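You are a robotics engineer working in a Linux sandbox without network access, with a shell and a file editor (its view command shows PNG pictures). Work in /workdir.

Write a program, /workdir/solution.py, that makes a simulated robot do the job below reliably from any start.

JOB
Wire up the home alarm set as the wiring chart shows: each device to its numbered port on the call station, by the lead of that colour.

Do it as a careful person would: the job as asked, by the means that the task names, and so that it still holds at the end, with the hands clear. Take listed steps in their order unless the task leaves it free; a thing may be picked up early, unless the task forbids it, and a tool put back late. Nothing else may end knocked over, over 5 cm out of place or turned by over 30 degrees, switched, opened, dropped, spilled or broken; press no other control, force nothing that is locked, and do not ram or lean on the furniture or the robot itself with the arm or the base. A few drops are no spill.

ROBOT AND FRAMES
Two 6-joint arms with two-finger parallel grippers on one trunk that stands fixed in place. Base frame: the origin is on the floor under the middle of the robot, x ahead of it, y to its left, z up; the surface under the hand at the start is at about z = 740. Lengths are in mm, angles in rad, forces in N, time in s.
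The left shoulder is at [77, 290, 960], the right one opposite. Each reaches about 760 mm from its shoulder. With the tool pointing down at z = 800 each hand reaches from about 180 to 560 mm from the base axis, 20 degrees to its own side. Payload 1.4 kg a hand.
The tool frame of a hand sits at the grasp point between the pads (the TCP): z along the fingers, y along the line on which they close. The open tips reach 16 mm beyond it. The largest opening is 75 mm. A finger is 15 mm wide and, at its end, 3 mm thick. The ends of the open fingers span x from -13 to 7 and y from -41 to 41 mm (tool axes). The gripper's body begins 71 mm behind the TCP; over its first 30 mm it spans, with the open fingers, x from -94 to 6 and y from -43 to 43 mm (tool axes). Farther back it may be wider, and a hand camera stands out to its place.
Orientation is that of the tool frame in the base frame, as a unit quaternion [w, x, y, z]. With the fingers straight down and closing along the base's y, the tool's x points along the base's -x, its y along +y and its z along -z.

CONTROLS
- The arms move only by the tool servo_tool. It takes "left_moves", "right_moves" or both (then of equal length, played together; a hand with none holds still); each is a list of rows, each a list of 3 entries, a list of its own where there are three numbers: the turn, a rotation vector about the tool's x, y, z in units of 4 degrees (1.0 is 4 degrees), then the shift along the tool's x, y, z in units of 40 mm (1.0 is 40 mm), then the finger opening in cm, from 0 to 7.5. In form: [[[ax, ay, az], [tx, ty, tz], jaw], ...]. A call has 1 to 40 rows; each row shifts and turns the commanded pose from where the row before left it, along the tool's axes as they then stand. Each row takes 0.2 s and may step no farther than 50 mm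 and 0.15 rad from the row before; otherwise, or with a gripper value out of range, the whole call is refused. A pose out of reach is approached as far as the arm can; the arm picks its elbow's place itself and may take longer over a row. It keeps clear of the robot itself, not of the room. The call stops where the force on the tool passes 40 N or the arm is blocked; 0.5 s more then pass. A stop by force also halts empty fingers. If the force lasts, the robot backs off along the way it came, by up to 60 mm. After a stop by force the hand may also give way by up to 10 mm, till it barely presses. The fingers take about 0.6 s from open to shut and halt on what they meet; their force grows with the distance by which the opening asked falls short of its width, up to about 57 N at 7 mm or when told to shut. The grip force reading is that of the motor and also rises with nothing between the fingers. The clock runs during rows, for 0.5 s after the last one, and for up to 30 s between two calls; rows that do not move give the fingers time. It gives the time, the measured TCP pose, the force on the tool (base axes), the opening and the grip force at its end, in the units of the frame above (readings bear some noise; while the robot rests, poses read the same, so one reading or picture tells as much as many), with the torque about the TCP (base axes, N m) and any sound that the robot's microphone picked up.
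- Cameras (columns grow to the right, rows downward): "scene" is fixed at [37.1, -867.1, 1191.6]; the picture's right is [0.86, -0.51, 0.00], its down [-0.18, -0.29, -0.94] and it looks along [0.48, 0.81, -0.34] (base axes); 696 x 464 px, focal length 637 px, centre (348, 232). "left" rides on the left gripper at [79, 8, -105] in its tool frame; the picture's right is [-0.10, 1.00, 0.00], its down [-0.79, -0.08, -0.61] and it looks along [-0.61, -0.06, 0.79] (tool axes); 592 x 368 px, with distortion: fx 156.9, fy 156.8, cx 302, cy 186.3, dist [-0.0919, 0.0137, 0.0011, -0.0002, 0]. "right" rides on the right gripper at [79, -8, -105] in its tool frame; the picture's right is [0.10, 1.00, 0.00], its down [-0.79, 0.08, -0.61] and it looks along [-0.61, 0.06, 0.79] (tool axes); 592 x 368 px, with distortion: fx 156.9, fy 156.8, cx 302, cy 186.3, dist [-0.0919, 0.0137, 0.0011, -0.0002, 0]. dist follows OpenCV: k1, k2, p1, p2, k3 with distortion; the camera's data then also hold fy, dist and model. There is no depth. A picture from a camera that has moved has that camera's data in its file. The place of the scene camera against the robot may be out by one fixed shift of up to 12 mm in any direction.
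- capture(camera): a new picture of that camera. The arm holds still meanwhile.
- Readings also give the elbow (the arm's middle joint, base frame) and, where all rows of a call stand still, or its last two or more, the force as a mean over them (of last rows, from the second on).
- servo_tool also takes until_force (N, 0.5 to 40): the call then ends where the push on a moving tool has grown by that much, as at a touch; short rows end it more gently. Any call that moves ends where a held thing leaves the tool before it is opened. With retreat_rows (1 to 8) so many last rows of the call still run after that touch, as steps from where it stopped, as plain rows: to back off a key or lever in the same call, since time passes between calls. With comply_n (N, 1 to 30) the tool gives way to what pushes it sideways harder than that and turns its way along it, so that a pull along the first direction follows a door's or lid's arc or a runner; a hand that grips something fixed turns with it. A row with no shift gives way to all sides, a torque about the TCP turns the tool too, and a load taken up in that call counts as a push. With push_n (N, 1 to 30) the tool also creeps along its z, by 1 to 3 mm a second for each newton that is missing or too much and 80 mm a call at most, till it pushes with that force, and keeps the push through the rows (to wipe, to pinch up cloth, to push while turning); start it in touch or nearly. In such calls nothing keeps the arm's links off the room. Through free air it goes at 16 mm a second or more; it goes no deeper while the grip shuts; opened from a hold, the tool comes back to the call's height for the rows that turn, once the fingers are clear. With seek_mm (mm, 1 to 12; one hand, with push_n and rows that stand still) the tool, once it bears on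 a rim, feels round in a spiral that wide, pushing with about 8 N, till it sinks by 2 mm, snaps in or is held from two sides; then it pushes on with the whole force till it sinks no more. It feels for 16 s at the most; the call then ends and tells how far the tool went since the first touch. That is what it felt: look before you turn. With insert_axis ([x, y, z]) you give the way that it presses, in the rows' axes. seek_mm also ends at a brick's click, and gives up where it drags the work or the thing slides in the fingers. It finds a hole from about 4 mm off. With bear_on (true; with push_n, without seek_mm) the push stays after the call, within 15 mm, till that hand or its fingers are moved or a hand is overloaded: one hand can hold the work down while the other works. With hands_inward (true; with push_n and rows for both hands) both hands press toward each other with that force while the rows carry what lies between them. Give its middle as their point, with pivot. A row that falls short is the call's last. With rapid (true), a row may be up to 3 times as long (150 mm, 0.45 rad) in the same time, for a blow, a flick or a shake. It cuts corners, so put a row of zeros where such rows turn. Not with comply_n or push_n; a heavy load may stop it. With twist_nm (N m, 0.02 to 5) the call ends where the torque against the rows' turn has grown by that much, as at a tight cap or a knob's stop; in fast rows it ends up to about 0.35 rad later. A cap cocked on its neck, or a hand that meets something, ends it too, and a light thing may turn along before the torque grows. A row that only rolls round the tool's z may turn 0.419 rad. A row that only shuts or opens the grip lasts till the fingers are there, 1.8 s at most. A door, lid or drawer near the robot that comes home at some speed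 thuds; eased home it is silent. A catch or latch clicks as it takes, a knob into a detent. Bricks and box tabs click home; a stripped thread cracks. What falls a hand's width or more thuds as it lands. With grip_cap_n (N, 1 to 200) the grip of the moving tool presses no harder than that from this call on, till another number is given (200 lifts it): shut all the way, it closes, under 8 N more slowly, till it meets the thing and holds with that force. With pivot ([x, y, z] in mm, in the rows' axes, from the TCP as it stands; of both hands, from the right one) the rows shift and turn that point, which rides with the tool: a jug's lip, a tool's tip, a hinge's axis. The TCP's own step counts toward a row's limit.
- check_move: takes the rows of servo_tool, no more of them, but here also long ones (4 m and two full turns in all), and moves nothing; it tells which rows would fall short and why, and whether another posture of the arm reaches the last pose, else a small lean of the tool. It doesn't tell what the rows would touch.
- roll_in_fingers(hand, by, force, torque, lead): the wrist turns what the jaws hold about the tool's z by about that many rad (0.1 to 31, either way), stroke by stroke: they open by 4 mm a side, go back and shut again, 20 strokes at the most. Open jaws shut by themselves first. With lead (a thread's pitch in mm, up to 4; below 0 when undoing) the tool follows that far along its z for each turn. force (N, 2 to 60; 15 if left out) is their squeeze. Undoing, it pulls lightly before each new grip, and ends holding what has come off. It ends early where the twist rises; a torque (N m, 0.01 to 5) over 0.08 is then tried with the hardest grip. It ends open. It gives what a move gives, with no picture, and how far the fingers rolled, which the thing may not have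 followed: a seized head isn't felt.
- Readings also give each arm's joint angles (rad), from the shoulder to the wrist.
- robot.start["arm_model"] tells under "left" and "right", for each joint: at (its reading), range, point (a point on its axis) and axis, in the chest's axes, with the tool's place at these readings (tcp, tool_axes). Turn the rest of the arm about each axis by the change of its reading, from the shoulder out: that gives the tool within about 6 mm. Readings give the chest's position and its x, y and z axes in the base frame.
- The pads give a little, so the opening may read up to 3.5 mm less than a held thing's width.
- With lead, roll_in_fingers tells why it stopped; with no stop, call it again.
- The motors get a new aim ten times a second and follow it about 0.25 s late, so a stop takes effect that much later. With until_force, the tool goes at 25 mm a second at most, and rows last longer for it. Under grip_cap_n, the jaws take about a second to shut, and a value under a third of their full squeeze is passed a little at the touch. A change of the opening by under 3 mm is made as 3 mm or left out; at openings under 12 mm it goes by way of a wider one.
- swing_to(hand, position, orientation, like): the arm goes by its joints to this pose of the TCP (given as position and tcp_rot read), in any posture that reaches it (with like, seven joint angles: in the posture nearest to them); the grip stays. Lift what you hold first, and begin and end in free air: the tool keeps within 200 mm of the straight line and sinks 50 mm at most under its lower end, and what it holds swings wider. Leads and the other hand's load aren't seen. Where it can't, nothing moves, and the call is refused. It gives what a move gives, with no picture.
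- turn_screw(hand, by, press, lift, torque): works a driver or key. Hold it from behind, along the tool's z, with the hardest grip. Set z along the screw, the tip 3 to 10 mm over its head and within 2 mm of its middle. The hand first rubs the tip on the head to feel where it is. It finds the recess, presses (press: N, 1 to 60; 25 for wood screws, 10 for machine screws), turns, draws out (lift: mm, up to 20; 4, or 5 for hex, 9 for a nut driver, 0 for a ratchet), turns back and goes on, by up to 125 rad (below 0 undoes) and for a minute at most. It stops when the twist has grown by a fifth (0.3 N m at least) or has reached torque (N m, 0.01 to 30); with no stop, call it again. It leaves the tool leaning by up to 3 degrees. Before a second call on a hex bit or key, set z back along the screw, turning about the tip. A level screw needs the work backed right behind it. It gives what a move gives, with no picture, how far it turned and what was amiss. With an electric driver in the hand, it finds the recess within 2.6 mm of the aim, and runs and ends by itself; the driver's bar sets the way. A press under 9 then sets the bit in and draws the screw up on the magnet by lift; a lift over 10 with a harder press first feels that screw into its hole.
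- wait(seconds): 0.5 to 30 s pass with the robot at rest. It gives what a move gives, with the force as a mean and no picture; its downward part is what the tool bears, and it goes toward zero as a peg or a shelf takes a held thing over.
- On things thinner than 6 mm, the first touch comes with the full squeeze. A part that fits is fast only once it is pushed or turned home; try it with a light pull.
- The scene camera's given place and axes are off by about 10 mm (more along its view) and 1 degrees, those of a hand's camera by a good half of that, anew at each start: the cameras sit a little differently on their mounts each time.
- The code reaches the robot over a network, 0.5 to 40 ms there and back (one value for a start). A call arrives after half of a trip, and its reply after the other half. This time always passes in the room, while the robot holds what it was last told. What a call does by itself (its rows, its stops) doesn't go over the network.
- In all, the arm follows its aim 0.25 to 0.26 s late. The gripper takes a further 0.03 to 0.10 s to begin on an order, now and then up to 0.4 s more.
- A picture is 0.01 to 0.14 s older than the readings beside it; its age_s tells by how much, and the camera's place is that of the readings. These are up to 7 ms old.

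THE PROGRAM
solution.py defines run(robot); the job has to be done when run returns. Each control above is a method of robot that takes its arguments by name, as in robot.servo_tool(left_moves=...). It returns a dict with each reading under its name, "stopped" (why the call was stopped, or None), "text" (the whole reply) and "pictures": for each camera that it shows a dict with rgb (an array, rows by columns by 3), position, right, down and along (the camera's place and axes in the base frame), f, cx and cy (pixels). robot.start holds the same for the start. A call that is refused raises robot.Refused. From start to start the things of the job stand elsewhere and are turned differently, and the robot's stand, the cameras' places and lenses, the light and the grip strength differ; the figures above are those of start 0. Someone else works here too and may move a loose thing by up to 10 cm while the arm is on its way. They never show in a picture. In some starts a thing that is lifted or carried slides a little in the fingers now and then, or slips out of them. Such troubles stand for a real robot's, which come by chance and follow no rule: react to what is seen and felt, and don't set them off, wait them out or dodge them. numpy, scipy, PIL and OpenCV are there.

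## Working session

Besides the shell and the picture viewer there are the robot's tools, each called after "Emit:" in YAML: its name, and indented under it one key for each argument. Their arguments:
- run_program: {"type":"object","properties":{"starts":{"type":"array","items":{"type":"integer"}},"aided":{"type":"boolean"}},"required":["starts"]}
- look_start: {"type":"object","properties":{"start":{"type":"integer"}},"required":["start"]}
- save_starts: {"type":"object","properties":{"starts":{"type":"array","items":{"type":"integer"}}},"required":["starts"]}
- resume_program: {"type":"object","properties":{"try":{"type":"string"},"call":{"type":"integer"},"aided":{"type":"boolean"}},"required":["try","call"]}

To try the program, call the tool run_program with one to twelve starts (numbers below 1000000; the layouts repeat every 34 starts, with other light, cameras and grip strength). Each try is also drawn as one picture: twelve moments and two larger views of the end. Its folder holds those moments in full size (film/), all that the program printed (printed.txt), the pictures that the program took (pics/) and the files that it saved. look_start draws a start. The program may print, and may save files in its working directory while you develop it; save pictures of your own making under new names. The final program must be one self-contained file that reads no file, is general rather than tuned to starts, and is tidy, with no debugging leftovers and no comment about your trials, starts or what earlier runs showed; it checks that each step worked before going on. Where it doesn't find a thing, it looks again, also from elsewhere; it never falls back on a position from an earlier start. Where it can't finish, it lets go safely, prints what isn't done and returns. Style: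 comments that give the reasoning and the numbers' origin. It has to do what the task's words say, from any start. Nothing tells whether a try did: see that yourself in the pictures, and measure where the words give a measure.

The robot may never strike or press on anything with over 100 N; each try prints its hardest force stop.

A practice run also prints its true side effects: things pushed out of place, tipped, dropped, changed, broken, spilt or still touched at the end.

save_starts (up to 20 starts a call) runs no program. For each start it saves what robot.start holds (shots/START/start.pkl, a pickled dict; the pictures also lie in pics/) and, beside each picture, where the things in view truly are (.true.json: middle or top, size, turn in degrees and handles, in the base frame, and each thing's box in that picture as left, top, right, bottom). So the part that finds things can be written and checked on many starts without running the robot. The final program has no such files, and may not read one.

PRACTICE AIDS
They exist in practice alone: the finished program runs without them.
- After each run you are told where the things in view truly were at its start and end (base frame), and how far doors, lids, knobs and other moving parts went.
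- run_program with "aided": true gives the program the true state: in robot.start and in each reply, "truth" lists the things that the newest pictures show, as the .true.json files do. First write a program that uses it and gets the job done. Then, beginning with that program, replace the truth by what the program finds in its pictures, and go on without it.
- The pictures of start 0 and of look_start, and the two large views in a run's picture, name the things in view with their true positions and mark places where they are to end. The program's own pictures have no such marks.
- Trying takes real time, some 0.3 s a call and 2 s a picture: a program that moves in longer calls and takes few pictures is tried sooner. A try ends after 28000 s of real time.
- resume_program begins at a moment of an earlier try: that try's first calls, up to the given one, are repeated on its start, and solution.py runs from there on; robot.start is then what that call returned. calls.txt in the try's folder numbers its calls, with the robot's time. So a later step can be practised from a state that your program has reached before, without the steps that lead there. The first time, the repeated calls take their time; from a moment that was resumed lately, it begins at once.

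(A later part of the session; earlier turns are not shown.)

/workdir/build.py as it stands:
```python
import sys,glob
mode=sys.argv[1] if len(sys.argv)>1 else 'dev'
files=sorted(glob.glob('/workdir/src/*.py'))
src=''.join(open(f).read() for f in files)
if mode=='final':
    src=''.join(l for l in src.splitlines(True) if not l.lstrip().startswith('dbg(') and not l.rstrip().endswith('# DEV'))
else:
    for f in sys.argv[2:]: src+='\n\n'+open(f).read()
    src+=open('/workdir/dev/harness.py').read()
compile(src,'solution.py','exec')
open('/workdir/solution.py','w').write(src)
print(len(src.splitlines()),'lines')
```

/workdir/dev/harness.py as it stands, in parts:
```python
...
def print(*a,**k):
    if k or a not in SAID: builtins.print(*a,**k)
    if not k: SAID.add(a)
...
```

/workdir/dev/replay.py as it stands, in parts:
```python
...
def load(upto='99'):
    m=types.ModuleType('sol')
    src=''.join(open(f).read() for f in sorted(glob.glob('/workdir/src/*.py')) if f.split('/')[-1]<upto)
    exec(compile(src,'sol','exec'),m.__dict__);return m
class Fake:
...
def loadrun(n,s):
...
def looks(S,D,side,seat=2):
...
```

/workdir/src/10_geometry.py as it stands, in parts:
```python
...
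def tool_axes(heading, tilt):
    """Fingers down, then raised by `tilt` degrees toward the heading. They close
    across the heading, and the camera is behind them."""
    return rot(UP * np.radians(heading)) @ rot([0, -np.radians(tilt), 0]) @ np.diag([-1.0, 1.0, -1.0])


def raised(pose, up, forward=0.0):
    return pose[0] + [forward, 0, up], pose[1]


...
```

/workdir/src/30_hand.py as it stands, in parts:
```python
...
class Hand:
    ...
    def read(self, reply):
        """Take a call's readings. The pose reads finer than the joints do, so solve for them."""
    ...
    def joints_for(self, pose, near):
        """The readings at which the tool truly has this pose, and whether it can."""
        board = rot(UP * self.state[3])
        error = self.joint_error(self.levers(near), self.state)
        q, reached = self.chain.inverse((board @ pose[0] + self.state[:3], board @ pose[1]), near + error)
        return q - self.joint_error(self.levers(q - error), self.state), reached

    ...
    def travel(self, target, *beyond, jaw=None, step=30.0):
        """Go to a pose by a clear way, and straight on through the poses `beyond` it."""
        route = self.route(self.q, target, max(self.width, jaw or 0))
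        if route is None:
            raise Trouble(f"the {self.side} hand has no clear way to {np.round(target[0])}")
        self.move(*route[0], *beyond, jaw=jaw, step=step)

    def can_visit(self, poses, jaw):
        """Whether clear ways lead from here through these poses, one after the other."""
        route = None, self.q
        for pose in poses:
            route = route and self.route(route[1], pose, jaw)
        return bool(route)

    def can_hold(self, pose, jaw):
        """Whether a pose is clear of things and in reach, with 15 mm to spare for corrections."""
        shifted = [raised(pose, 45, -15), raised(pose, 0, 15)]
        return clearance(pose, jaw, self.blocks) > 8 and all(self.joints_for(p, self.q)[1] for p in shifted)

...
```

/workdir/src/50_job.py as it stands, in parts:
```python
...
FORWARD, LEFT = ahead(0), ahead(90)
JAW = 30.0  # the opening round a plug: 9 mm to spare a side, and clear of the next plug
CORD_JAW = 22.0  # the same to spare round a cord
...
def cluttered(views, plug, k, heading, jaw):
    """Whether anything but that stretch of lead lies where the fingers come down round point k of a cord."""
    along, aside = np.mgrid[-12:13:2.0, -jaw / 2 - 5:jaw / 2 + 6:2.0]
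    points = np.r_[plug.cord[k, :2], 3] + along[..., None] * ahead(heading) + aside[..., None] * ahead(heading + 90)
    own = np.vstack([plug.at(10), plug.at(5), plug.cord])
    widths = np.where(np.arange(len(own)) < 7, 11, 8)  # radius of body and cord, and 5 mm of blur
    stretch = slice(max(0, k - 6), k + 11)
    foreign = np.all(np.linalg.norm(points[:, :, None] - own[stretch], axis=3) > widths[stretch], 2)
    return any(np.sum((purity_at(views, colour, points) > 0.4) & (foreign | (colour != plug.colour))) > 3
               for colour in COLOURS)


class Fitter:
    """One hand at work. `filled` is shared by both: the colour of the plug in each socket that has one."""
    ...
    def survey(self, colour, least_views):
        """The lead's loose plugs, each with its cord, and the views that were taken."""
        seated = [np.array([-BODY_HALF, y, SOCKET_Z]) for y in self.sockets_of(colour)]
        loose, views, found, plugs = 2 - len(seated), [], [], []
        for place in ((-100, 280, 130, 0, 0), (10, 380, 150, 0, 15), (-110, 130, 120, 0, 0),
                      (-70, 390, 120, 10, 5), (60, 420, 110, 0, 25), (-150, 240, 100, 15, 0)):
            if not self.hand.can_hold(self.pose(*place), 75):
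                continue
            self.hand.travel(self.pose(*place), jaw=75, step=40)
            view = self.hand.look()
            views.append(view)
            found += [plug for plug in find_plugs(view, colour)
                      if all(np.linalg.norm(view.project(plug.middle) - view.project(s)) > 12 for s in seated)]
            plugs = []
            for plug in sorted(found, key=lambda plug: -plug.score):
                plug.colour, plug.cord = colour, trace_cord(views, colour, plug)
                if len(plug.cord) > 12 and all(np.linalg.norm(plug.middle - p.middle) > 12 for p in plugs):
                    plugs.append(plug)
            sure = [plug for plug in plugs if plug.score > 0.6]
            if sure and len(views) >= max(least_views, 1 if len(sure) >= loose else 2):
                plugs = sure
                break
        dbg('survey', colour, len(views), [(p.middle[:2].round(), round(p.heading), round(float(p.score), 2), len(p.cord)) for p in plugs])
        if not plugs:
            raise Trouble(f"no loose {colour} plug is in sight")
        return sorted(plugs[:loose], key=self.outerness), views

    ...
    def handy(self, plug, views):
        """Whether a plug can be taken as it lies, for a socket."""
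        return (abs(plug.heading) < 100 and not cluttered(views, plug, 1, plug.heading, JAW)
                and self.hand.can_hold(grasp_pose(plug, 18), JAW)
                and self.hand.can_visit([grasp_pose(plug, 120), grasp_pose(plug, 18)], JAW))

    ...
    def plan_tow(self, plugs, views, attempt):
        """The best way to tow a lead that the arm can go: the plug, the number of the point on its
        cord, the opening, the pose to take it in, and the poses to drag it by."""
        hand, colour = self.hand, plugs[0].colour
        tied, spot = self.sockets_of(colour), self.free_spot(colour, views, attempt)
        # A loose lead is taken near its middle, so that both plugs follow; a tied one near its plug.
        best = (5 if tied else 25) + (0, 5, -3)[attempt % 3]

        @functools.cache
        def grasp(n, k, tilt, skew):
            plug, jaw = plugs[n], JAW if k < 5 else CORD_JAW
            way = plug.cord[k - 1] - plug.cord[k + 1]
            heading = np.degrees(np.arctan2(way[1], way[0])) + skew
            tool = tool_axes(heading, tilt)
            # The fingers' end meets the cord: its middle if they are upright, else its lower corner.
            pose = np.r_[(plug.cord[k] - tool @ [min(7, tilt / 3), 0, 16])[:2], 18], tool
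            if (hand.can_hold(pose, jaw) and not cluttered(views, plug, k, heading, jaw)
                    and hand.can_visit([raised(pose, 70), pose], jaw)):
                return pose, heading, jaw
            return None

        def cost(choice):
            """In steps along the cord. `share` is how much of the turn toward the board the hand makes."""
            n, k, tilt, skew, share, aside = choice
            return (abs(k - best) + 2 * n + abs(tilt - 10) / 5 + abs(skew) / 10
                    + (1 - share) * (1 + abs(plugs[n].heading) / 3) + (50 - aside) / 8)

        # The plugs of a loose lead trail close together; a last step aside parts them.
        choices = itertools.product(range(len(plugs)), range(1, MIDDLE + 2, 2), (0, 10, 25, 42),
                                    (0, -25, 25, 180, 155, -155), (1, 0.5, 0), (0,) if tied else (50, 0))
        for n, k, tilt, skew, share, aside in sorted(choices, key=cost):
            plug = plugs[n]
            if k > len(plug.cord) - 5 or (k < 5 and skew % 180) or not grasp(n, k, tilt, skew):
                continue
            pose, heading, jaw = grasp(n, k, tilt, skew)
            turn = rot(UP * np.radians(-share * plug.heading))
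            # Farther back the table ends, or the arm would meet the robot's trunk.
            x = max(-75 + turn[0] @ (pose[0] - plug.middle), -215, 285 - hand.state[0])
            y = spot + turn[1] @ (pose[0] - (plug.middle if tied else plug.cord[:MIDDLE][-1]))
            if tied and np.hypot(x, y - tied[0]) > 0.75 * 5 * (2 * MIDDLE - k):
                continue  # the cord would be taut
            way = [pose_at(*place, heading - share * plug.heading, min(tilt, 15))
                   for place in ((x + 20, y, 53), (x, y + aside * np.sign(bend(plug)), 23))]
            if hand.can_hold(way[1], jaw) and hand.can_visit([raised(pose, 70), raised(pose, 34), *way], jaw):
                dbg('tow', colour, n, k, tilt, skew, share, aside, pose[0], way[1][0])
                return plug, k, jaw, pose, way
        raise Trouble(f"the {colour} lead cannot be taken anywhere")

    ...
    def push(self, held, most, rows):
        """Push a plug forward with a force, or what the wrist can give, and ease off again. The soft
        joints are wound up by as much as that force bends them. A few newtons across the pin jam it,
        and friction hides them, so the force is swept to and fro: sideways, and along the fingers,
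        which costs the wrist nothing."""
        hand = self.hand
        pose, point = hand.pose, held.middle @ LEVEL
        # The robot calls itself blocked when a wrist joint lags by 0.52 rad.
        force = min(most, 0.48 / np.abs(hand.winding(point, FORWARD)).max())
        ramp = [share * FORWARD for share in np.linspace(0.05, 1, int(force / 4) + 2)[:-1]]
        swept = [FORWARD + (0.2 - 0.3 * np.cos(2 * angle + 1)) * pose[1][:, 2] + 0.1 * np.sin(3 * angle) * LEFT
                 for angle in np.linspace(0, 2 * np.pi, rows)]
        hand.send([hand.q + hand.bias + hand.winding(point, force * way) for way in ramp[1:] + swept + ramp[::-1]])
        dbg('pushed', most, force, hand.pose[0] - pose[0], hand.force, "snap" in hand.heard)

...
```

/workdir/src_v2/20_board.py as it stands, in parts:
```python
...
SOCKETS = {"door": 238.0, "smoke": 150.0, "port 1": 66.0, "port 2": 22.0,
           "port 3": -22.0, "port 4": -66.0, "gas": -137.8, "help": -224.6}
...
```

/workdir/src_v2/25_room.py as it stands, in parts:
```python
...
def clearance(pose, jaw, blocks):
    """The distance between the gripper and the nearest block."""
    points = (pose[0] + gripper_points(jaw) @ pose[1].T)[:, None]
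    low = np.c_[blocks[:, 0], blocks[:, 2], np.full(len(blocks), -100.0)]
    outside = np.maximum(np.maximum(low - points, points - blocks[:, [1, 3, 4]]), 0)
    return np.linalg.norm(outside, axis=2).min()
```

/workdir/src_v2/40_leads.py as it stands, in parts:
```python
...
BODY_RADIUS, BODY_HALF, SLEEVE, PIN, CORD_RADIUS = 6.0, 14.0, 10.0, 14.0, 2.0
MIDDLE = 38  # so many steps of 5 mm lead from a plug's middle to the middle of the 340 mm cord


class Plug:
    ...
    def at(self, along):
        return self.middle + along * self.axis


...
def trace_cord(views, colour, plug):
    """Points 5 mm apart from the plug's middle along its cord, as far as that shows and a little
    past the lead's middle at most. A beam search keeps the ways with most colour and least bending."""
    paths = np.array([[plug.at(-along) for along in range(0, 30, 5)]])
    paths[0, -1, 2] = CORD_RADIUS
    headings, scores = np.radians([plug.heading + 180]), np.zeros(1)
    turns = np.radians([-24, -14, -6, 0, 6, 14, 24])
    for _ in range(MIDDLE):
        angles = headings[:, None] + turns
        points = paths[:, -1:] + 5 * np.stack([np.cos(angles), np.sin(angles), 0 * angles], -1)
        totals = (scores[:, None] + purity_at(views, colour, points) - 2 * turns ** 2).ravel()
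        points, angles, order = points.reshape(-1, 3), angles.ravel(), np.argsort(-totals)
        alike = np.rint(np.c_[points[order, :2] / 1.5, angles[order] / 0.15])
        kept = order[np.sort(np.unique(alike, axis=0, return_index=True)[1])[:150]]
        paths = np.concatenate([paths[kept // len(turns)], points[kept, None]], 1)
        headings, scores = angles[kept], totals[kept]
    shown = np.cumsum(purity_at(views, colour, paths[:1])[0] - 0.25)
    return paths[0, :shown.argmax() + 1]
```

```bash
cd /workdir && python - <<'EOF'
p='src/50_job.py';s=open(p).read()
a='''        ramp = [share * FORWARD for share in np.linspace(0.05, 1, int(force / 4) + 2)[:-1]]
'''
assert a in s
s=s.replace(a,'''        ramp = [share * FORWARD for share in np.linspace(2 / force, 1, int(force / 4) + 2)[:-1]]
''')
open(p,'w').write(s)
EOF
cat > dev/t_tow3.py <<'EOF'
import sys;sys.path.insert(0,'dev')
from replay import *
S=load();np.set_printoptions(precision=0);S.dbg=lambda *a:print('   ',*a)
Fake.Refused=KeyError
ORDER=[('smoke','red'),('port 1','red'),('door','green'),('port 2','green'),('gas','yellow'),('port 4','yellow'),('help','blue'),('port 3','blue')]
cache={}
for a in sys.argv[1:]:
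    n,s,call,nv,nf=map(int,a.split(':'));side='left' if nf<4 else 'right';colour=ORDER[nf][1];filled=dict(ORDER[:nf])
    if (n,s,side) not in cache:
        D=loadrun(n,s);L=[]
        last=max(int(b.split(':')[2]) for b in sys.argv[1:] if b.startswith('%d:%d:'%(n,s)) and (int(b.split(':')[4])<4)==(nf<4))
        for H,v in looks(S,D,side):
            L.append((v,H.state.copy(),H.q.copy()))
            if v.e['num']>=last:break
        cache[n,s,side]=D,L
    D,L=cache[n,s,side];L=[l for l in L if l[0].e['num']<=call][-nv:]
    F=S.Fitter(Fake(D['start']),side,filled);H=F.hand;H.state,H.q=L[-1][1:]
    H.blocks=np.vstack([S.BLOCKS,*([-90,0,S.SOCKETS[x]-8,S.SOCKETS[x]+8,41] for x in filled)])
    H.travel=lambda *a,**k:None;it=iter([l[0] for l in L]*6);H.look=lambda:next(it)
    print(a);plugs,views=F.survey(colour,nv);t=time.time()
    print('    handy',[F.handy(p,views) for p in plugs])
    for att in (0,1):
        try:F.plan_tow(plugs,views,att)
        except S.Trouble as e:print('   ',e)
    print('    %.1f s'%(time.time()-t))
EOF
python dev/t_tow3.py 22:19:84:2:2 22:19:170:1:3 22:19:320:2:6 22:19:386:1:7 22:19:398:2:7 17:10:225:6:3 22:20:83:2:2 17:19:119:1:3 2>&1 | cut -c1-170
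```

```text
22:19:84:2:2
    survey green 2 [(array([181., 305.]), 38, 0.73, 44)]
    handy [np.False_]
    tow green 0 33 42 0 0.5 50 [ 37. 305.  18.] [-188.  273.   23.]
    tow green 0 31 0 155 1 50 [ 40. 290.  18.] [-188.  304.   23.]
    0.8 s
22:19:170:1:3
    survey green 1 [(array([ -6., 305.]), 86, 0.87, 44)]
    handy [np.False_]
    tow green 0 3 0 0 1 0 [ -7. 290.  18.] [-90. 338.  23.]
    tow green 0 3 0 0 1 0 [ -7. 290.  18.] [-90. 378.  23.]
    0.4 s
22:19:320:2:6
    survey blue 2 [(array([ 205., -444.]), -35, 0.97, 44), (array([ 236., -402.]), -35, 0.83, 44)]
    handy [np.False_, True]
    tow blue 1 27 10 0 1 50 [  93. -370.   18.] [-197. -407.   23.]
    tow blue 1 29 10 0 1 50 [  85. -364.   18.] [-197. -446.   23.]
    0.3 s
22:19:386:1:7
    survey blue 1 [(array([   7., -299.]), -77, 0.92, 26)]
    handy [np.False_]
    tow blue 0 1 0 0 1 0 [   5. -294.   18.] [ -80. -325.   23.]
    tow blue 0 1 0 0 1 0 [   5. -294.   18.] [ -80. -365.   23.]
    0.3 s
22:19:398:2:7
    survey blue 2 [(array([   7., -299.]), -77, 0.97, 44)]
    handy [np.False_]
    tow blue 0 1 0 0 1 0 [   6. -294.   18.] [ -80. -325.   23.]
    tow blue 0 1 0 0 1 0 [   6. -294.   18.] [ -80. -365.   23.]
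    0.3 s
17:10:225:6:3
    survey green 6 [(array([-14.,  18.]), -48, 0.8, 44)]
    handy [False]
    the green lead cannot be taken anywhere
    the green lead cannot be taken anywhere
    1.9 s
22:20:83:2:2
    survey green 2 [(array([195., 299.]), -23, 0.87, 44), (array([216., 348.]), -23, 0.78, 44)]
    handy [np.False_, np.False_]
    tow green 1 25 10 25 1 50 [108. 407.  18.] [-190.  404.   23.]
    tow green 0 33 10 0 1 50 [ 52. 377.  18.] [-190.  303.   23.]
    0.4 s
17:19:119:1:3
    survey green 1 [(array([ -5., 280.]), 75, 0.93, 20)]
    handy [False]
    the green lead cannot be taken anywhere
    the green lead cannot be taken anywhere
    0.2 s
```

```bash
cd /workdir && python - <<'EOF'
def sub(a,b):
    global s
    assert s.count(a)==1,(s.count(a),a)
    s=s.replace(a,b)
p='src/40_leads.py';s=open(p).read()
sub('''MIDDLE = 38  # so many steps of 5 mm lead from a plug's middle to the middle of the 340 mm cord
''','''# A lead is traced in steps of 5 mm from the front of a plug's body. So many steps lead
# to the plug's end, and so many to the middle of the 340 mm cord.
PLUG_END, MIDDLE = 8, 41
''')
sub('''"""Points 5 mm apart from the plug's middle along its cord, as far as that shows and a little''','''"""Points 5 mm apart along a plug and its cord, as far as that shows and a little''')
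sub('for along in range(0, 30, 5)]])','for along in range(-15, 30, 5)]])')
sub('    for _ in range(MIDDLE):','    for _ in range(MIDDLE - 3):')
open(p,'w').write(s)
p='src/50_job.py';s=open(p).read()
sub('''    own = np.vstack([plug.at(10), plug.at(5), plug.cord])
    widths = np.where(np.arange(len(own)) < 7, 11, 8)  # radius of body and cord, and 5 mm of blur
    stretch = slice(max(0, k - 6), k + 11)
    foreign = np.all(np.linalg.norm(points[:, :, None] - own[stretch], axis=3) > widths[stretch], 2)
''','''    own = np.arange(len(plug.cord))[max(0, k - 8):k + 9]
    widths = np.where(own < PLUG_END, BODY_RADIUS, CORD_RADIUS) + 5.5  # with the picture's blur
    foreign = np.all(np.linalg.norm(points[:, :, None] - plug.cord[own], axis=3) > widths, 2)
''')
sub('len(plug.cord) > 12','len(plug.cord) > PLUG_END + 7')
sub('cluttered(views, plug, 1, plug.heading, JAW)','cluttered(views, plug, 4, plug.heading, JAW)')
sub('best = (5 if tied else 25)','best = (PLUG_END if tied else 28)')
sub('JAW if k < 5 else CORD_JAW','JAW if k < PLUG_END else CORD_JAW')
sub('(k < 5 and skew % 180)','(k < PLUG_END and skew % 180)')
open(p,'w').write(s)
p='src/30_hand.py';s=open(p).read()
sub('max(self.width, jaw or 0))','jaw or self.width)')
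open(p,'w').write(s)
s=open('dev/t_tow3.py').read()
s+='''    if len(sys.argv)==2:
        plug=plugs[0]
        for k in range(1,len(plug.cord)-4,2):
            way=plug.cord[k-1]-plug.cord[k+1];h=np.degrees(np.arctan2(way[1],way[0]));o=[]
            for tilt in (0,25):
                for skew in (0,-25,25,180):
                    tool=S.tool_axes(h+skew,tilt);pose=np.r_[(plug.cord[k]-tool@[min(7,tilt/3),0,16])[:2],18],tool
                    o.append('%2.0f%s%s%s'%(S.clearance(pose,22,H.blocks),'R' if H.joints_for(pose,H.q)[1] else '-','C' if S.cluttered(views,plug,k,h+skew,22) else ' ','c' if S.cluttered(views[-1:],plug,k,h+skew,22) else ' '))
            print(k,plug.cord[k][:2],round(h),*o)
'''
open('dev/t_tow3.py','w').write(s)
EOF
python dev/t_tow3.py 17:10:225:6:3  2>&1 | cut -c1-170; python dev/t_tow3.py 17:19:119:1:3  2>&1 | cut -c1-170
```

```text
17:10:225:6:3
    survey green 6 [(array([-14.,  18.]), -48, 0.8, 47)]
    handy [False]
    the green lead cannot be taken anywhere
    the green lead cannot be taken anywhere
    1.8 s
1 [-8. 10.] -48  0RCc  0RCc  0RCc  0-Cc  0RCc  0RCc  0RCc  0-Cc
3 [-14.  18.] -48  0RCc  0RCc  0RCc  0-Cc  0RCc  0RCc  0RCc  0-Cc
5 [-21.  25.] -48  0RCc  0RCc  0RCc  0-Cc  0RCc  0RCc  0RCc  0-Cc
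7 [-28.  33.] -48  0RCc  0RCc  0RCc  0-Cc  0RCc  0RCc  0RCc  0-Cc
9 [-35.  40.] -42  0RCc  0RCc  0RCc  0-Cc  0RCc  0RCc  0RCc  0-Cc
11 [-43.  46.] -36  0RCc  0RCc  0RCc  0-Cc  0RCc  0RCc  0RCc  0-Cc
13 [-51.  51.] -15  0RCc  0RCc  0RCc  0-Cc  0RCc  0RCc  0RCc  0-Cc
15 [-61.  51.] 6  0RCc  0RCc  0RCc  0-Cc  0RCc  0RCc  0RCc  0-Cc
17 [-71.  51.] -15  0RCc  0RCc  0RCc  0-Cc  0RCc  0RCc  0RCc  0-Cc
19 [-80.  56.] -25  0RCc  0RCc  0RCc  0-Cc  0RCc  0RCc  0RCc  0-Cc
21 [-90.  59.] -13  0RCc  0RCc  0RCc  0-Cc  0RCc  0RCc  0RCc  0-Cc
23 [-99.  61.] -23  0RCc  0RCc  0RCc  0-Cc  0RCc  0RCc  0RCc  0-Cc
25 [-108.   66.] -33  0RCc  0RCc  0RCc  4-Cc  0RCc  0RCc  0RCc  0-Cc
27 [-116.   72.] -39  0RCc  0RCc  0RCc 12-Cc  4RCc  0RCc  7RCc  2-Cc
29 [-123.   79.] -42  2RCc  0RCc  1RCc 21-Cc 11RCc  3RCc 15RCc 12-Cc
31 [-130.   86.] -48  3RCc  1RCc  4RCc 29-Cc 17RCc 11RCc 22RCc 21-Cc
33 [-137.   94.] -54  6RCc  8RCc  9RCc 36-Cc 23RCc 17RCc 30RCc 25-Cc
35 [-143.  102.] -57  9RCc 14RCc 13RCc 34-Cc 30RCc 24RCc 34RCc 32-Cc
37 [-147.  110.] -67 11RCc 25RCc 20RCc 34-Cc 32RCc 24RCc 34RCc 34-Cc
39 [-149.  120.] -95 29RCc 43RCc 16RCc 22RCc 22RCc 20RCc 32RCc 29RCc
41 [-146.  130.] -119 33RCc 43RCc 23RCc  7RCc 19RCc 23-Cc 18RCc 22RCc
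17:19:119:1:3
    survey green 1 [(array([ -5., 280.]), 75, 0.93, 23)]
    handy [False]
    the green lead cannot be taken anywhere
    the green lead cannot be taken anywhere
    0.2 s
1 [ -2. 290.] 75  4R    0R    9R    0R    0R    0R    0R    0R  
3 [ -5. 280.] 75  0RCc  0R    6R    0RCc  0RCc  0R    0R    0RCc
5 [ -7. 271.] 75  0RCc  0RCc  0RCc  0RCc  0RCc  0RCc  0RCc  0RCc
7 [-10. 261.] 75  0RCc  0R    0R    0RCc  0RCc  0R    0R    0RCc
9 [-12. 251.] 81  0RCc  0R    0RCc  0RCc  0RCc  0R    0-Cc  0RCc
11 [-13. 241.] 94  0RCc  0RCc  0-Cc  0RCc  0RCc  0RCc  0-Cc  0RCc
13 [-10. 232.] 127  0-Cc  0RCc  0-Cc  0RCc  0-Cc  0RCc  0-Cc  0RCc
15 [ -1. 227.] 170  0-Cc  0-Cc  0-Cc  0RCc  0-Cc  0-Cc  0-Cc  0RCc
17 [  9. 227.] -174  0-Cc  0-Cc  0-Cc  0RCc  0-Cc  0-Cc  0-Cc  0RCc
```

```bash
cd /workdir && python - <<'EOF'
def sub(a,b):
    global s
    assert s.count(a)==1,(s.count(a),a)
    s=s.replace(a,b)
p='src/50_job.py';s=open(p).read()
sub('''            if (hand.can_hold(pose, jaw) and not cluttered(views, plug, k, heading, jaw)
                    and hand.can_visit([raised(pose, 70), pose], jaw)):
                return pose, heading, jaw
            return None
''','''            return pose, heading, jaw, hand.can_hold(pose, jaw), cluttered(views, plug, k, heading, jaw)
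''')
sub('''            n, k, tilt, skew, share, aside = choice
            return (abs(k - best) + 2 * n + abs(tilt - 10) / 5 + abs(skew) / 10
''','''            n, k, tilt, skew, share, aside, crowded = choice
            return (abs(k - best) + 2 * n + abs(tilt - 10) / 5 + abs(skew) / 10 + 50 * crowded
''')
sub('''range(1, MIDDLE + 2, 2), (0, 10, 25, 42),
                                    (0, -25, 25, 180, 155, -155), (1, 0.5, 0), (0,) if tied else (50, 0))
        for n, k, tilt, skew, share, aside in sorted(choices, key=cost):
            plug = plugs[n]
            if k > len(plug.cord) - 5 or (k < PLUG_END and skew % 180) or not grasp(n, k, tilt, skew):
                continue
            pose, heading, jaw = grasp(n, k, tilt, skew)
''','''range(1, MIDDLE + 2, 2), (-10, 0, 10, 25, 42),
                                    (0, -25, 25, 180, 155, -155), (1, 0.5, 0), (0,) if tied else (50, 0), (0, 1))
        for n, k, tilt, skew, share, aside, crowded in sorted(choices, key=cost):
            plug = plugs[n]
            if k > len(plug.cord) - 5:
                continue
            pose, heading, jaw, possible, clutter = grasp(n, k, tilt, skew)
            if not possible or clutter != crowded:
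                continue
''')
sub('''hand.can_visit([raised(pose, 70), raised(pose, 34), *way], jaw)''','''hand.can_visit([raised(pose, 70), pose, raised(pose, 34), *way], jaw)''')
sub('''tilt, skew, share, aside, pose[0]''','''tilt, skew, share, aside, crowded, pose[0]''')
open(p,'w').write(s)
EOF
python dev/t_tow3.py 22:19:84:2:2 22:19:170:1:3 22:19:386:1:7 17:10:225:6:3  17:19:119:1:3 2>&1 | cut -c1-170; python build.py dev
```

```text
22:19:84:2:2
    survey green 2 [(array([181., 305.]), 38, 0.73, 47)]
    handy [np.False_]
    tow green 0 35 0 155 1 50 0 [ 38. 295.  18.] [-188.  269.   23.]
    tow green 0 35 0 155 1 50 0 [ 38. 295.  18.] [-188.  309.   23.]
    1.0 s
22:19:170:1:3
    survey green 1 [(array([ -6., 305.]), 86, 0.87, 47)]
    handy [np.False_]
    tow green 0 5 0 0 1 0 0 [ -6. 295.  18.] [-85. 338.  23.]
    tow green 0 5 0 0 1 0 0 [ -6. 295.  18.] [-85. 378.  23.]
    0.4 s
22:19:386:1:7
    survey blue 1 [(array([   7., -299.]), -77, 0.92, 29)]
    handy [np.False_]
    tow blue 0 5 0 0 1 0 0 [   4. -289.   18.] [ -85. -325.   23.]
    tow blue 0 5 0 0 1 0 0 [   4. -289.   18.] [ -85. -365.   23.]
    0.3 s
17:10:225:6:3
    survey green 6 [(array([-14.,  18.]), -48, 0.8, 47)]
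    handy [False]
    tow green 0 27 42 0 1 0 1 [-120.   76.   18.] [-189.  298.   23.]
    tow green 0 25 42 25 1 0 1 [-113.   67.   18.] [-178.  337.   23.]
    2.7 s
17:19:119:1:3
    survey green 1 [(array([ -5., 280.]), 75, 0.93, 23)]
    handy [False]
    tow green 0 1 0 25 1 0 0 [ -2. 290.  18.] [-65. 338.  23.]
    tow green 0 1 0 25 1 0 0 [ -2. 290.  18.] [-65. 378.  23.]
    0.4 s
1214 lines
```

Emit:
run_program:
  starts: [19,8,44,23,26,30]
  aided: true

```text
start 19: the program ran to its end; ended at 976 s after 566 calls; force stops 1, the hardest at 40 N; side effects: none; picture: runs/023_start19/film.png
truly, at the start (base frame, mm): green lead middle [581.0, 283.0, 743.0]; green plug middle [656.0, 309.0, 746.0], turned -51.0 degrees; green plug middle [689.0, 269.0, 746.0], turned -51.0 degrees; red lead middle [320.0, 243.0, 743.0]; red plug middle [426.0, 272.0, 746.0], turned -89.0 degrees; red plug middle [427.0, 220.0, 746.0], turned -89.0 degrees; yellow lead middle [271.0, -250.0, 741.0]; yellow plug middle [377.0, -273.0, 746.0], turned -115.0 degrees; yellow plug middle [355.0, -320.0, 746.0], turned -115.0 degrees; blue lead middle [611.0, -366.0, 743.0]; chestnut bar middle [495.0, 680.0, 748.0], turned -2.0 degrees; wiring chart middle [728.0, -114.0, 873.0], turned -82.0 degrees
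truly, at the end (base frame, mm): green lead middle [400.0, 130.0, 769.0]; green plug middle [463.0, 238.0, 774.0], turned -89.0 degrees; green plug middle [463.0, 22.0, 774.0], turned -91.0 degrees; red lead middle [367.0, 108.0, 757.0]; red plug middle [463.0, 66.0, 774.0], turned -90.0 degrees; red plug middle [463.0, 150.0, 774.0], turned -90.0 degrees; yellow lead middle [367.0, -98.0, 758.0]; yellow plug middle [463.0, -138.0, 774.0], turned -90.0 degrees; yellow plug middle [463.0, -66.0, 774.0], turned -90.0 degrees; blue lead middle [391.0, -121.0, 766.0]; blue plug middle [463.0, -225.0, 774.0], turned -91.0 degrees; blue plug middle [463.0, -22.0, 774.0], turned -90.0 degrees; medicine cup middle [370.0, -540.0, 760.0], turned -90.0 degrees; mist baffle middle [475.0, -530.0, 754.0], turned -90.0 degrees; air filter middle [395.0, -640.0, 754.0], turned -90.0 degrees; chestnut bar middle [495.0, 680.0, 748.0], turned -2.0 degrees
truly, parts that move: red mailer right inner wall turns from 90 (shut) to 0 (open) degrees: 0 at the start, 0 to 0 on the way, 0 at the end
the green cord is no longer where it was seen; trying again
the right hand's fingers do not get down to the table; trying again
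All eight plugs are home.

start 8: the program ran to its end; ended at 1121 s after 660 calls; force stops 0; side effects: none; picture: runs/023_start8/film.png
truly, at the start (base frame, mm): green lead middle [599.0, 405.0, 747.0]; green plug middle [666.0, 488.0, 746.0], turned -52.0 degrees; green plug middle [698.0, 447.0, 746.0], turned -52.0 degrees; red lead middle [457.0, 420.0, 743.0]; yellow lead middle [518.0, -281.0, 743.0]; yellow plug middle [624.0, -259.0, 746.0], turned -92.0 degrees; yellow plug middle [623.0, -311.0, 746.0], turned -92.0 degrees; blue lead middle [526.0, -392.0, 743.0]; blue plug middle [631.0, -363.0, 746.0], turned -89.0 degrees; blue plug middle [632.0, -415.0, 746.0], turned -89.0 degrees; medicine cup middle [370.0, -490.0, 760.0], turned -90.0 degrees; air filter middle [395.0, -590.0, 754.0], turned -90.0 degrees; mist baffle middle [475.0, -480.0, 754.0], turned -90.0 degrees; chestnut bar middle [495.0, 730.0, 748.0], turned -2.0 degrees
truly, at the end (base frame, mm): green lead middle [387.0, 179.0, 768.0]; green plug middle [463.0, 72.0, 774.0], turned -90.0 degrees; green plug middle [463.0, 288.0, 774.0], turned -89.0 degrees; red lead middle [367.0, 156.0, 759.0]; red plug middle [463.0, 116.0, 774.0], turned -90.0 degrees; red plug middle [463.0, 200.0, 774.0], turned -90.0 degrees; yellow lead middle [366.0, -50.0, 759.0]; yellow plug middle [463.0, -88.0, 774.0], turned -90.0 degrees; yellow plug middle [463.0, -16.0, 774.0], turned -90.0 degrees; blue lead middle [386.0, -74.0, 766.0]; blue plug middle [462.0, -175.0, 774.0], turned -90.0 degrees; blue plug middle [463.0, 28.0, 774.0], turned -90.0 degrees; medicine cup middle [370.0, -490.0, 760.0], turned -90.0 degrees; mist baffle middle [475.0, -480.0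, 754.0], turned -90.0 degrees; air filter middle [395.0, -590.0, 754.0], turned -90.0 degrees
the plug does not go into the port 2 socket; trying again
the plug does not go into the port 3 socket; trying again
All eight plugs are home.

start 44: the program ran to its end; ended at 1133 s after 736 calls; force stops 0; side effects: none; picture: runs/023_start44/film.png
truly, at the start (base frame, mm): green lead middle [493.0, 485.0, 743.0]; green plug middle [598.0, 455.0, 746.0], turned -120.0 degrees; green plug middle [572.0, 410.0, 746.0], turned -120.0 degrees; red lead middle [369.0, 388.0, 743.0]; red plug middle [477.0, 403.0, 746.0], turned -96.0 degrees; red plug middle [472.0, 351.0, 746.0], turned -96.0 degrees; yellow lead middle [468.0, -312.0, 743.0]; yellow plug middle [577.0, -300.0, 746.0], turned -69.0 degrees; blue lead middle [602.0, -297.0, 743.0]; blue plug middle [674.0, -217.0, 746.0], turned -90.0 degrees; blue plug middle [674.0, -269.0, 746.0], turned -90.0 degrees; medicine cup middle [370.0, -490.0, 760.0], turned -90.0 degrees; air filter middle [395.0, -590.0, 754.0], turned -90.0 degrees; mist baffle middle [475.0, -480.0, 754.0], turned -90.0 degrees
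truly, at the end (base frame, mm): green lead middle [389.0, 179.0, 765.0]; green plug middle [463.0, 72.0, 774.0], turned -91.0 degrees; green plug middle [462.0, 288.0, 774.0], turned -89.0 degrees; red lead middle [367.0, 158.0, 757.0]; red plug middle [463.0, 116.0, 774.0], turned -90.0 degrees; red plug middle [463.0, 200.0, 774.0], turned -90.0 degrees; yellow lead middle [367.0, -51.0, 756.0]; yellow plug middle [463.0, -88.0, 774.0], turned -90.0 degrees; yellow plug middle [463.0, -16.0, 774.0], turned -90.0 degrees; blue lead middle [403.0, -63.0, 764.0]; blue plug middle [463.0, 28.0, 774.0], turned 91.0 degrees; blue plug middle [463.0, -175.0, 774.0], turned -91.0 degrees; medicine cup middle [370.0, -490.0, 760.0], turned -90.0 degrees; mist baffle middle [475.0, -480.0, 754.0], turned -90.0 degrees; air filter middle [395.0, -590.0, 754.0], turned -90.0 degrees
the plug does not go into the port 2 socket; trying again
the plug does not go into the port 4 socket; trying again
the pin has missed the port 3 socket; trying again
the plug does not go into the port 3 socket; trying again
All eight plugs are home.

start 23: the program ran to its end; ended at 1314 s after 933 calls; force stops 0; side effects: none; picture: runs/023_start23/film.png
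truly, at the start (base frame, mm): green lead middle [590.0, 435.0, 743.0]; green plug middle [697.0, 451.0, 746.0], turned -94.0 degrees; green plug middle [693.0, 399.0, 746.0], turned -94.0 degrees; red lead middle [447.0, 396.0, 743.0]; red plug middle [556.0, 402.0, 746.0], turned -101.0 degrees; red plug middle [546.0, 351.0, 746.0], turned -101.0 degrees; yellow lead middle [344.0, -179.0, 742.0]; yellow plug middle [451.0, -159.0, 746.0], turned -93.0 degrees; yellow plug middle [449.0, -211.0, 746.0], turned -93.0 degrees; blue lead middle [617.0, -362.0, 743.0]; blue plug middle [683.0, -276.0, 746.0], turned -52.0 degrees; blue plug middle [715.0, -316.0, 746.0], turned -52.0 degrees; medicine cup middle [420.0, -490.0, 760.0], turned -90.0 degrees; air filter middle [445.0, -590.0, 754.0], turned -90.0 degrees; mist baffle middle [525.0, -480.0, 754.0], turned -90.0 degrees
truly, at the end (base frame, mm): green lead middle [439.0, 179.0, 766.0]; green plug middle [513.0, 72.0, 774.0], turned -90.0 degrees; green plug middle [513.0, 288.0, 774.0], turned -90.0 degrees; red lead middle [369.0, 143.0, 712.0]; red plug middle [513.0, 116.0, 774.0], turned 90.0 degrees; red plug middle [335.0, 168.0, 558.0], turned -130.0 degrees; yellow lead middle [416.0, -50.0, 759.0]; yellow plug middle [513.0, -88.0, 774.0], turned -90.0 degrees; yellow plug middle [513.0, -16.0, 774.0], turned -90.0 degrees; blue lead middle [393.0, -194.0, 750.0]; blue plug middle [513.0, -175.0, 774.0], turned -90.0 degrees; blue plug middle [448.0, -300.0, 746.0], turned -151.0 degrees; medicine cup middle [420.0, -490.0, 760.0], turned -90.0 degrees; mist baffle middle [525.0, -480.0, 754.0], turned -90.0 degrees; air filter middle [445.0, -590.0, 754.0], turned -90.0 degrees
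the plug does not go into the port 1 socket; trying again
the pin has missed the port 4 socket; trying again
the pin has missed the port 3 socket; trying again
the right hand has no clear way to [-60. -32.  95.]; trying again
the red lead cannot be taken anywhere; trying again
Not done: red plug in smoke, blue plug in port 3

start 26: the program ran to its end; ended at 821 s after 470 calls; force stops 1, the hardest at 40 N; side effects: none; picture: runs/023_start26/film.png
truly, at the start (base frame, mm): green lead middle [649.0, 316.0, 743.0]; green plug middle [748.0, 278.0, 746.0], turned -119.0 degrees; green plug middle [722.0, 232.0, 746.0], turned -119.0 degrees; red lead middle [484.0, 276.0, 743.0]; red plug middle [586.0, 315.0, 746.0], turned -83.0 degrees; yellow lead middle [279.0, -362.0, 741.0]; yellow plug middle [387.0, -374.0, 746.0], turned -110.0 degrees; yellow plug middle [369.0, -423.0, 746.0], turned -110.0 degrees; blue lead middle [396.0, -439.0, 743.0]; blue plug middle [497.0, -392.0, 746.0], turned -101.0 degrees; blue plug middle [487.0, -443.0, 746.0], turned -101.0 degrees; chestnut bar middle [495.0, 630.0, 748.0], turned -2.0 degrees; wiring chart middle [710.0, -128.0, 873.0], turned -91.0 degrees; medicine cup middle [370.0, -590.0, 760.0], turned -90.0 degrees
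truly, at the end (base frame, mm): green lead middle [390.0, 78.0, 766.0]; green plug middle [463.0, -28.0, 774.0], turned -90.0 degrees; green plug middle [463.0, 188.0, 774.0], turned -89.0 degrees; red lead middle [367.0, 57.0, 759.0]; red plug middle [463.0, 16.0, 774.0], turned -90.0 degrees; red plug middle [463.0, 100.0, 774.0], turned -90.0 degrees; yellow lead middle [367.0, -148.0, 758.0]; yellow plug middle [463.0, -188.0, 774.0], turned -90.0 degrees; yellow plug middle [463.0, -116.0, 774.0], turned -90.0 degrees; blue lead middle [392.0, -170.0, 765.0]; blue plug middle [463.0, -275.0, 774.0], turned -91.0 degrees; blue plug middle [463.0, -72.0, 774.0], turned -90.0 degrees; medicine cup middle [370.0, -590.0, 760.0], turned -90.0 degrees; mist baffle middle [475.0, -580.0, 754.0], turned -90.0 degrees; air filter middle [395.0, -690.0, 754.0], turned -90.0 degrees; chestnut bar middle [495.0, 630.0, 748.0], turned -2.0 degrees
truly, parts that move: red mailer right inner wall turns from 90 (shut) to 0 (open) degrees: 0 at the start, 0 to 0 on the way, 0 at the end
All eight plugs are home.

start 30: the program ran to its end; ended at 886 s after 494 calls; force stops 0; side effects: none; picture: runs/023_start30/film.png
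truly, at the start (base frame, mm): green lead middle [526.0, 327.0, 743.0]; green plug middle [631.0, 299.0, 746.0], turned -91.0 degrees; red lead middle [384.0, 319.0, 743.0]; red plug middle [483.0, 366.0, 746.0], turned -78.0 degrees; red plug middle [493.0, 315.0, 746.0], turned -78.0 degrees; yellow lead middle [292.0, -402.0, 742.0]; yellow plug middle [374.0, -331.0, 746.0], turned -63.0 degrees; yellow plug middle [397.0, -378.0, 746.0], turned -63.0 degrees; blue lead middle [455.0, -492.0, 743.0]; blue plug middle [541.0, -430.0, 746.0], turned -62.0 degrees; blue plug middle [565.0, -476.0, 746.0], turned -62.0 degrees; chestnut bar middle [495.0, 680.0, 748.0], turned -2.0 degrees
truly, at the end (base frame, mm): green lead middle [391.0, 129.0, 764.0]; green plug middle [463.0, 22.0, 774.0], turned -90.0 degrees; green plug middle [463.0, 238.0, 774.0], turned -89.0 degrees; red lead middle [367.0, 108.0, 758.0]; red plug middle [463.0, 66.0, 774.0], turned -90.0 degrees; red plug middle [463.0, 150.0, 774.0], turned -90.0 degrees; yellow lead middle [366.0, -101.0, 759.0]; yellow plug middle [463.0, -138.0, 774.0], turned -90.0 degrees; yellow plug middle [463.0, -66.0, 774.0], turned -90.0 degrees; blue lead middle [389.0, -122.0, 765.0]; blue plug middle [463.0, -225.0, 774.0], turned -91.0 degrees; blue plug middle [463.0, -22.0, 774.0], turned -90.0 degrees; medicine cup middle [370.0, -540.0, 760.0], turned -90.0 degrees; mist baffle middle [475.0, -530.0, 754.0], turned -90.0 degrees; air filter middle [395.0, -640.0, 754.0], turned -90.0 degrees; chestnut bar middle [495.0, 680.0, 748.0], turned -2.0 degrees
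All eight plugs are home.
```

```bash
cd /workdir; python dev/sum.py 23 | sed 's/<the /</g; s/ socket>/>/g; s/plug does not go into the/no-go/g' | cut -c1-1000; grep -E 'AIMED|pushed|caught|MISS|tip \[' runs/023_start8/dbg.txt | sed -n 8,40p | cut -c1-110
```

```text
8: 13:tow r 46:no 48:stop(blocked) 48:no 50:stop(blocked) 50:no 56:gap6.9/0.79 61:no 63:stop(blocked) 63:no 65:stop(blocked) 65:no 71:gap5.0/0.91 76:no 78:stop(blocked) 78:no 80:stop(blocked) 80:no 86:gap3.1/0.92 91:stop(blocked) S 117:MISS 127:MISS 136:stop(blocked) 136:no 138:stop(blocked) 138:no 140:stop(blocked) 140:no 146:gap6.3/0.9 151:no 153:no 155:no 161:gap3.4/0.91 S 175:tow g 208:no 210:stop(blocked) 210:no 212:stop(blocked) 212:no 218:gap9.8/0.81 223:stop(blocked) 223:no 225:stop(blocked) 225:no 227:stop(blocked) 227:no 233:gap6.6/0.85 238:no 240:stop(blocked) 240:no 242:stop(blocked) 242:no 248:gap3.6/0.86 253:stop(blocked) S 279:MISS 289:MISS 297:MISS 298:<no-go port 2> 306:gap2.9/-0.0 308:gap2.6/0.0 330:stop(blocked) 330:no 332:stop(blocked) 332:no 334:stop(blocked) 334:no 340:gap6.0/0.72 S 361:tow y 394:no 396:no 398:no 404:gap6.2/0.95 S 436:no 438:no 440:no 446:gap6.3/0.96 S 460:tow b 493:no 495:stop(blocked) 495:no 497:stop(blocked) 497:no 503:gap8.5/1.01 S 513:gap2.7/
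19: 37:no 39:stop(blocked) 39:no 41:stop(blocked) 41:no 47:gap8.6/0.97 S 79:no 81:no 83:no 89:gap5.4/0.91 S 103:tow g 105:<green cord is no longer where it was seen> 112:tow g 132:stop(force) 150:MISS 160:MISS 171:no 173:stop(blocked) 173:no 175:stop(blocked) 175:no 181:gap8.1/0.86 186:no 188:no 190:no 196:gap2.5/0.84 S 206:gap2.2/0.77 208:tow g 221:tow g 256:no 258:no 260:no 266:gap6.2/0.81 S 307:no 309:stop(blocked) 309:no 311:stop(blocked) 311:no 317:gap7.4/0.99 S 348:MISS 358:MISS 367:no 369:no 371:no 377:gap6.6/0.99 S 391:tow b 405:tow b 422:<right hand's fingers do not get down to the table> 429:tow b 470:no 472:stop(blocked) 472:no 474:stop(blocked) 474:no 480:gap8.9/0.97 485:no 487:no 489:no 495:gap5.8/0.99 S 527:no 529:no 531:no 537:gap5.7/1.0 S 550:gap2.1/0.93 554:gap2.9/0.78 561:gap2.8/1.0 (566 calls)
23: 13:tow r 26:tow r 41:tow r 56:tow r 73:tow r 90:tow r 109:tow r 141:MISS 153:MISS 165:MISS 166:<no-go port 1> 174:gap2.9/-0.0 176:gap3.2/0.0 202:no 204:no 206:no 212:gap8.6/0.94 S 226:tow g 259:no 261:no 263:no 269:gap8.9/0.88 S 305:no 307:no 309:no 315:gap4.8/0.8 S 360:no 362:stop(blocked) 362:no 364:stop(blocked) 364:no 370:gap6.2/0.97 S 407:MISS 416:stop(blocked) 416:no 417:<pin has missed the port 4> 425:gap4.7/-0.03 427:gap-0.5/-0.05 449:no 451:stop(blocked) 451:no 453:stop(blocked) 453:no 459:gap6.4/0.99 S 473:tow b 506:stop(blocked) 506:no 508:stop(blocked) 508:no 510:stop(blocked) 510:no 516:gap8.3/0.92 521:no S 549:MISS 557:MISS 572:no 573:<pin has missed the port 3> 581:gap5.6/-0.01 581:<right hand has no clear way to [-60. -32.  95.]> 586:gap0.5/0.0 586:<right hand has no clear way to [-60. -32.  95.]> 591:gap-19.3/0.01 596:gap-5.0/-0.04 601:gap3.3/-0.03 606:gap-1.5/-0.01 611:gap-2.1/-0.02 627:<red lead cannot be taken anywhere> 642:<red lead cannot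 be taken anywhere> 73
26: 11:tow r 45:no 47:no 49:no 55:gap6.6/0.88 S 86:MISS 94:MISS 105:no 107:no 109:no 115:gap6.6/0.89 S 129:tow g 145:tow g 160:tow g 195:no 197:stop(blocked) 197:no 199:stop(blocked) 199:no 205:gap8.6/0.73 S 215:gap3.4/0.56 237:no 239:no 241:no 247:gap5.6/0.77 S 273:stop(force) 290:no 292:stop(blocked) 292:no 294:stop(blocked) 294:no 300:gap7.9/0.97 S 332:no 334:no 336:no 342:gap6.4/0.99 S 354:tow b 387:no 389:stop(blocked) 389:no 391:stop(blocked) 391:no 397:gap8.6/1.0 S 431:no 433:no 435:no 441:gap6.5/1.0 S 454:gap2.4/0.59 458:gap2.3/0.59 465:gap2.4/1.01 (470 calls)
30: 13:tow r 50:no 52:stop(blocked) 52:no 54:stop(blocked) 54:no 60:gap8.5/0.83 S 91:MISS 99:MISS 108:no 110:no 112:no 118:gap6.6/0.85 S 132:tow g 167:no 169:stop(blocked) 169:no 171:stop(blocked) 171:no 177:gap8.6/0.85 182:no 184:no 186:no 192:gap6.2/0.85 S 223:MISS 231:MISS 246:no 248:no 250:no 256:gap5.0/0.86 S 297:no 299:stop(blocked) 299:no 301:stop(blocked) 301:no 307:gap8.4/1.0 312:no S 341:no 343:no 345:no 351:gap5.2/0.86 S 365:tow b 398:no 400:stop(blocked) 400:no 402:stop(blocked) 402:no 408:gap8.7/0.91 413:no 415:no 417:no 423:gap5.9/1.0 S 455:no 457:no 459:no 465:gap5.5/1.01 S 489:gap2.3/1.0 (494 calls)
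44: 13:tow r 47:MISS 55:MISS 68:no 70:stop(blocked) 70:no 72:stop(blocked) 72:no 78:gap6.3/0.92 S 116:no 118:stop(blocked) 118:no 120:stop(blocked) 120:no 126:gap5.5/0.86 S 140:tow g 173:no 175:no 177:stop(blocked) 177:no 183:gap6.7/0.83 188:stop(blocked) 188:no 190:stop(blocked) S 218:MISS 228:MISS 238:MISS 239:<no-go port 2> 247:gap3.0/0.0 249:gap3.0/-0.0 251:tow g 285:MISS 299:MISS 310:no 312:stop(blocked) 312:no 314:stop(blocked) 314:no 320:gap5.9/0.84 325:no 327:no 329:no 335:gap2.4/0.81 S 356:tow y S 421:MISS 431:MISS 445:MISS 446:<no-go port 4> 454:gap5.3/-0.04 456:gap4.5/-0.01 S 491:tow b S 531:tow b 544:tow b 579:no 581:no 583:no 584:<pin has missed the port 3> 592:gap4.6/0.01 594:gap10.7/-0.01 617:MISS 627:MISS 637:MISS 638:<no-go port 3> 646:gap1.9/-0.01 648:gap10.5/0.0 654:tow b 671:tow b S 720:gap2.3/0.95 (736 calls)
ctl mean [-0.3 -0.1 -0.1] sd [1.1 1.1 1.2] max [4.6 4.7 4.1]
down mean [-0.4 -0.2  3.1] sd [1.2 1.  2. ] bad 3 of 95
[46] pushed 26 22.86 [ 5.3 -1.4  3.7] [-4.   0.6  1.8] False
[47] caught [5.8 0.2 4.9] [-0.3  1.3 -0.2]
[48] pushed 26 23.11 [ 1.4 -0.7  1.3] [ 0.9 -1.  -1. ] False
[49] caught [7.  0.7 6.2] [-1.3  0.9 -1.5]
[50] pushed 26 23.02 [ 1.6 -0.8  1.4] [ 0.9 -1.8 -2.3] False
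[51] caught [7.4 0.9 6.5] [-1.6  1.  -1.7]
[61] pushed 26 26 [ 3.  -1.5  3. ] [-1.8 -0.8  2.1] False
[62] caught [12.8 -1.4  6.6] [-0.9  2.3  0.2]
[63] pushed 26 26 [ 2.1 -0.9  1.8] [ 1.  -1.8 -2. ] False
[64] caught [14.   0.   8.9] [-1.8  0.7 -1.9]
[65] pushed 26 26 [ 1.1 -0.7  1.4] [ 2.4 -1.3 -2.1] False
[66] caught [13.4 -0.2  8.7] [-1.   0.8 -1.2]
[76] pushed 26 26 [ 3.3 -0.8  2.9] [-3.4 -0.6  2.4] False
[77] caught [13.6 -1.1  5.9] [-0.1  1.7 -0.1]
[78] pushed 26 26 [ 0.8 -0.8  1. ] [ 0.6 -0.8 -1.6] False
[79] caught [14.2 -0.3  6.9] [-0.5  1.1 -1.2]
[80] pushed 26 26 [ 0.7 -0.9  0.9] [ 1.8 -2.4 -2.6] False
[81] caught [14.5  0.   6.9] [-0.8  0.6 -1. ]
[91] pushed 26 26 [ 3.9 -0.   3.7] [-0.4 -2.3 -2.3] True
[110] tip [-13.4  -2.1   3. ] 10.4 14
[112] tip [-9.1 -1.6  2.1] 10.4 14
[114] tip [-4.6  0.5  1.4] 10.4 14
[114] AIMED port 1 [-4.6  0.5  1.4]
[115] tip [ 2.2  0.1 -0.8] [-5.7  1.   2. ]
[116] pushed 8 8 [1.  0.  0.8] [-1.  -1.  -1.6] True
[117] caught [3.2 0.2 0. ] [-3.1  9.5 -3.1]
[117] MISS [ 0.1  9.7 -3.1]
[120] tip [-10.    0.3   1.2] 10.4 14
[122] tip [-2.7 -1.2  6.7] 10.4 14
[124] tip [-5.1  0.6  3.8] 10.4 14
[124] AIMED port 1 [-5.1  0.6  3.8]
[125] tip [0.8 0.4 0.6] [-4.9  2.3  1.8]
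[126] pushed 8 8 [ 0.4 -0.2  0.1] [-1.7  0.5 -1.1] True
```

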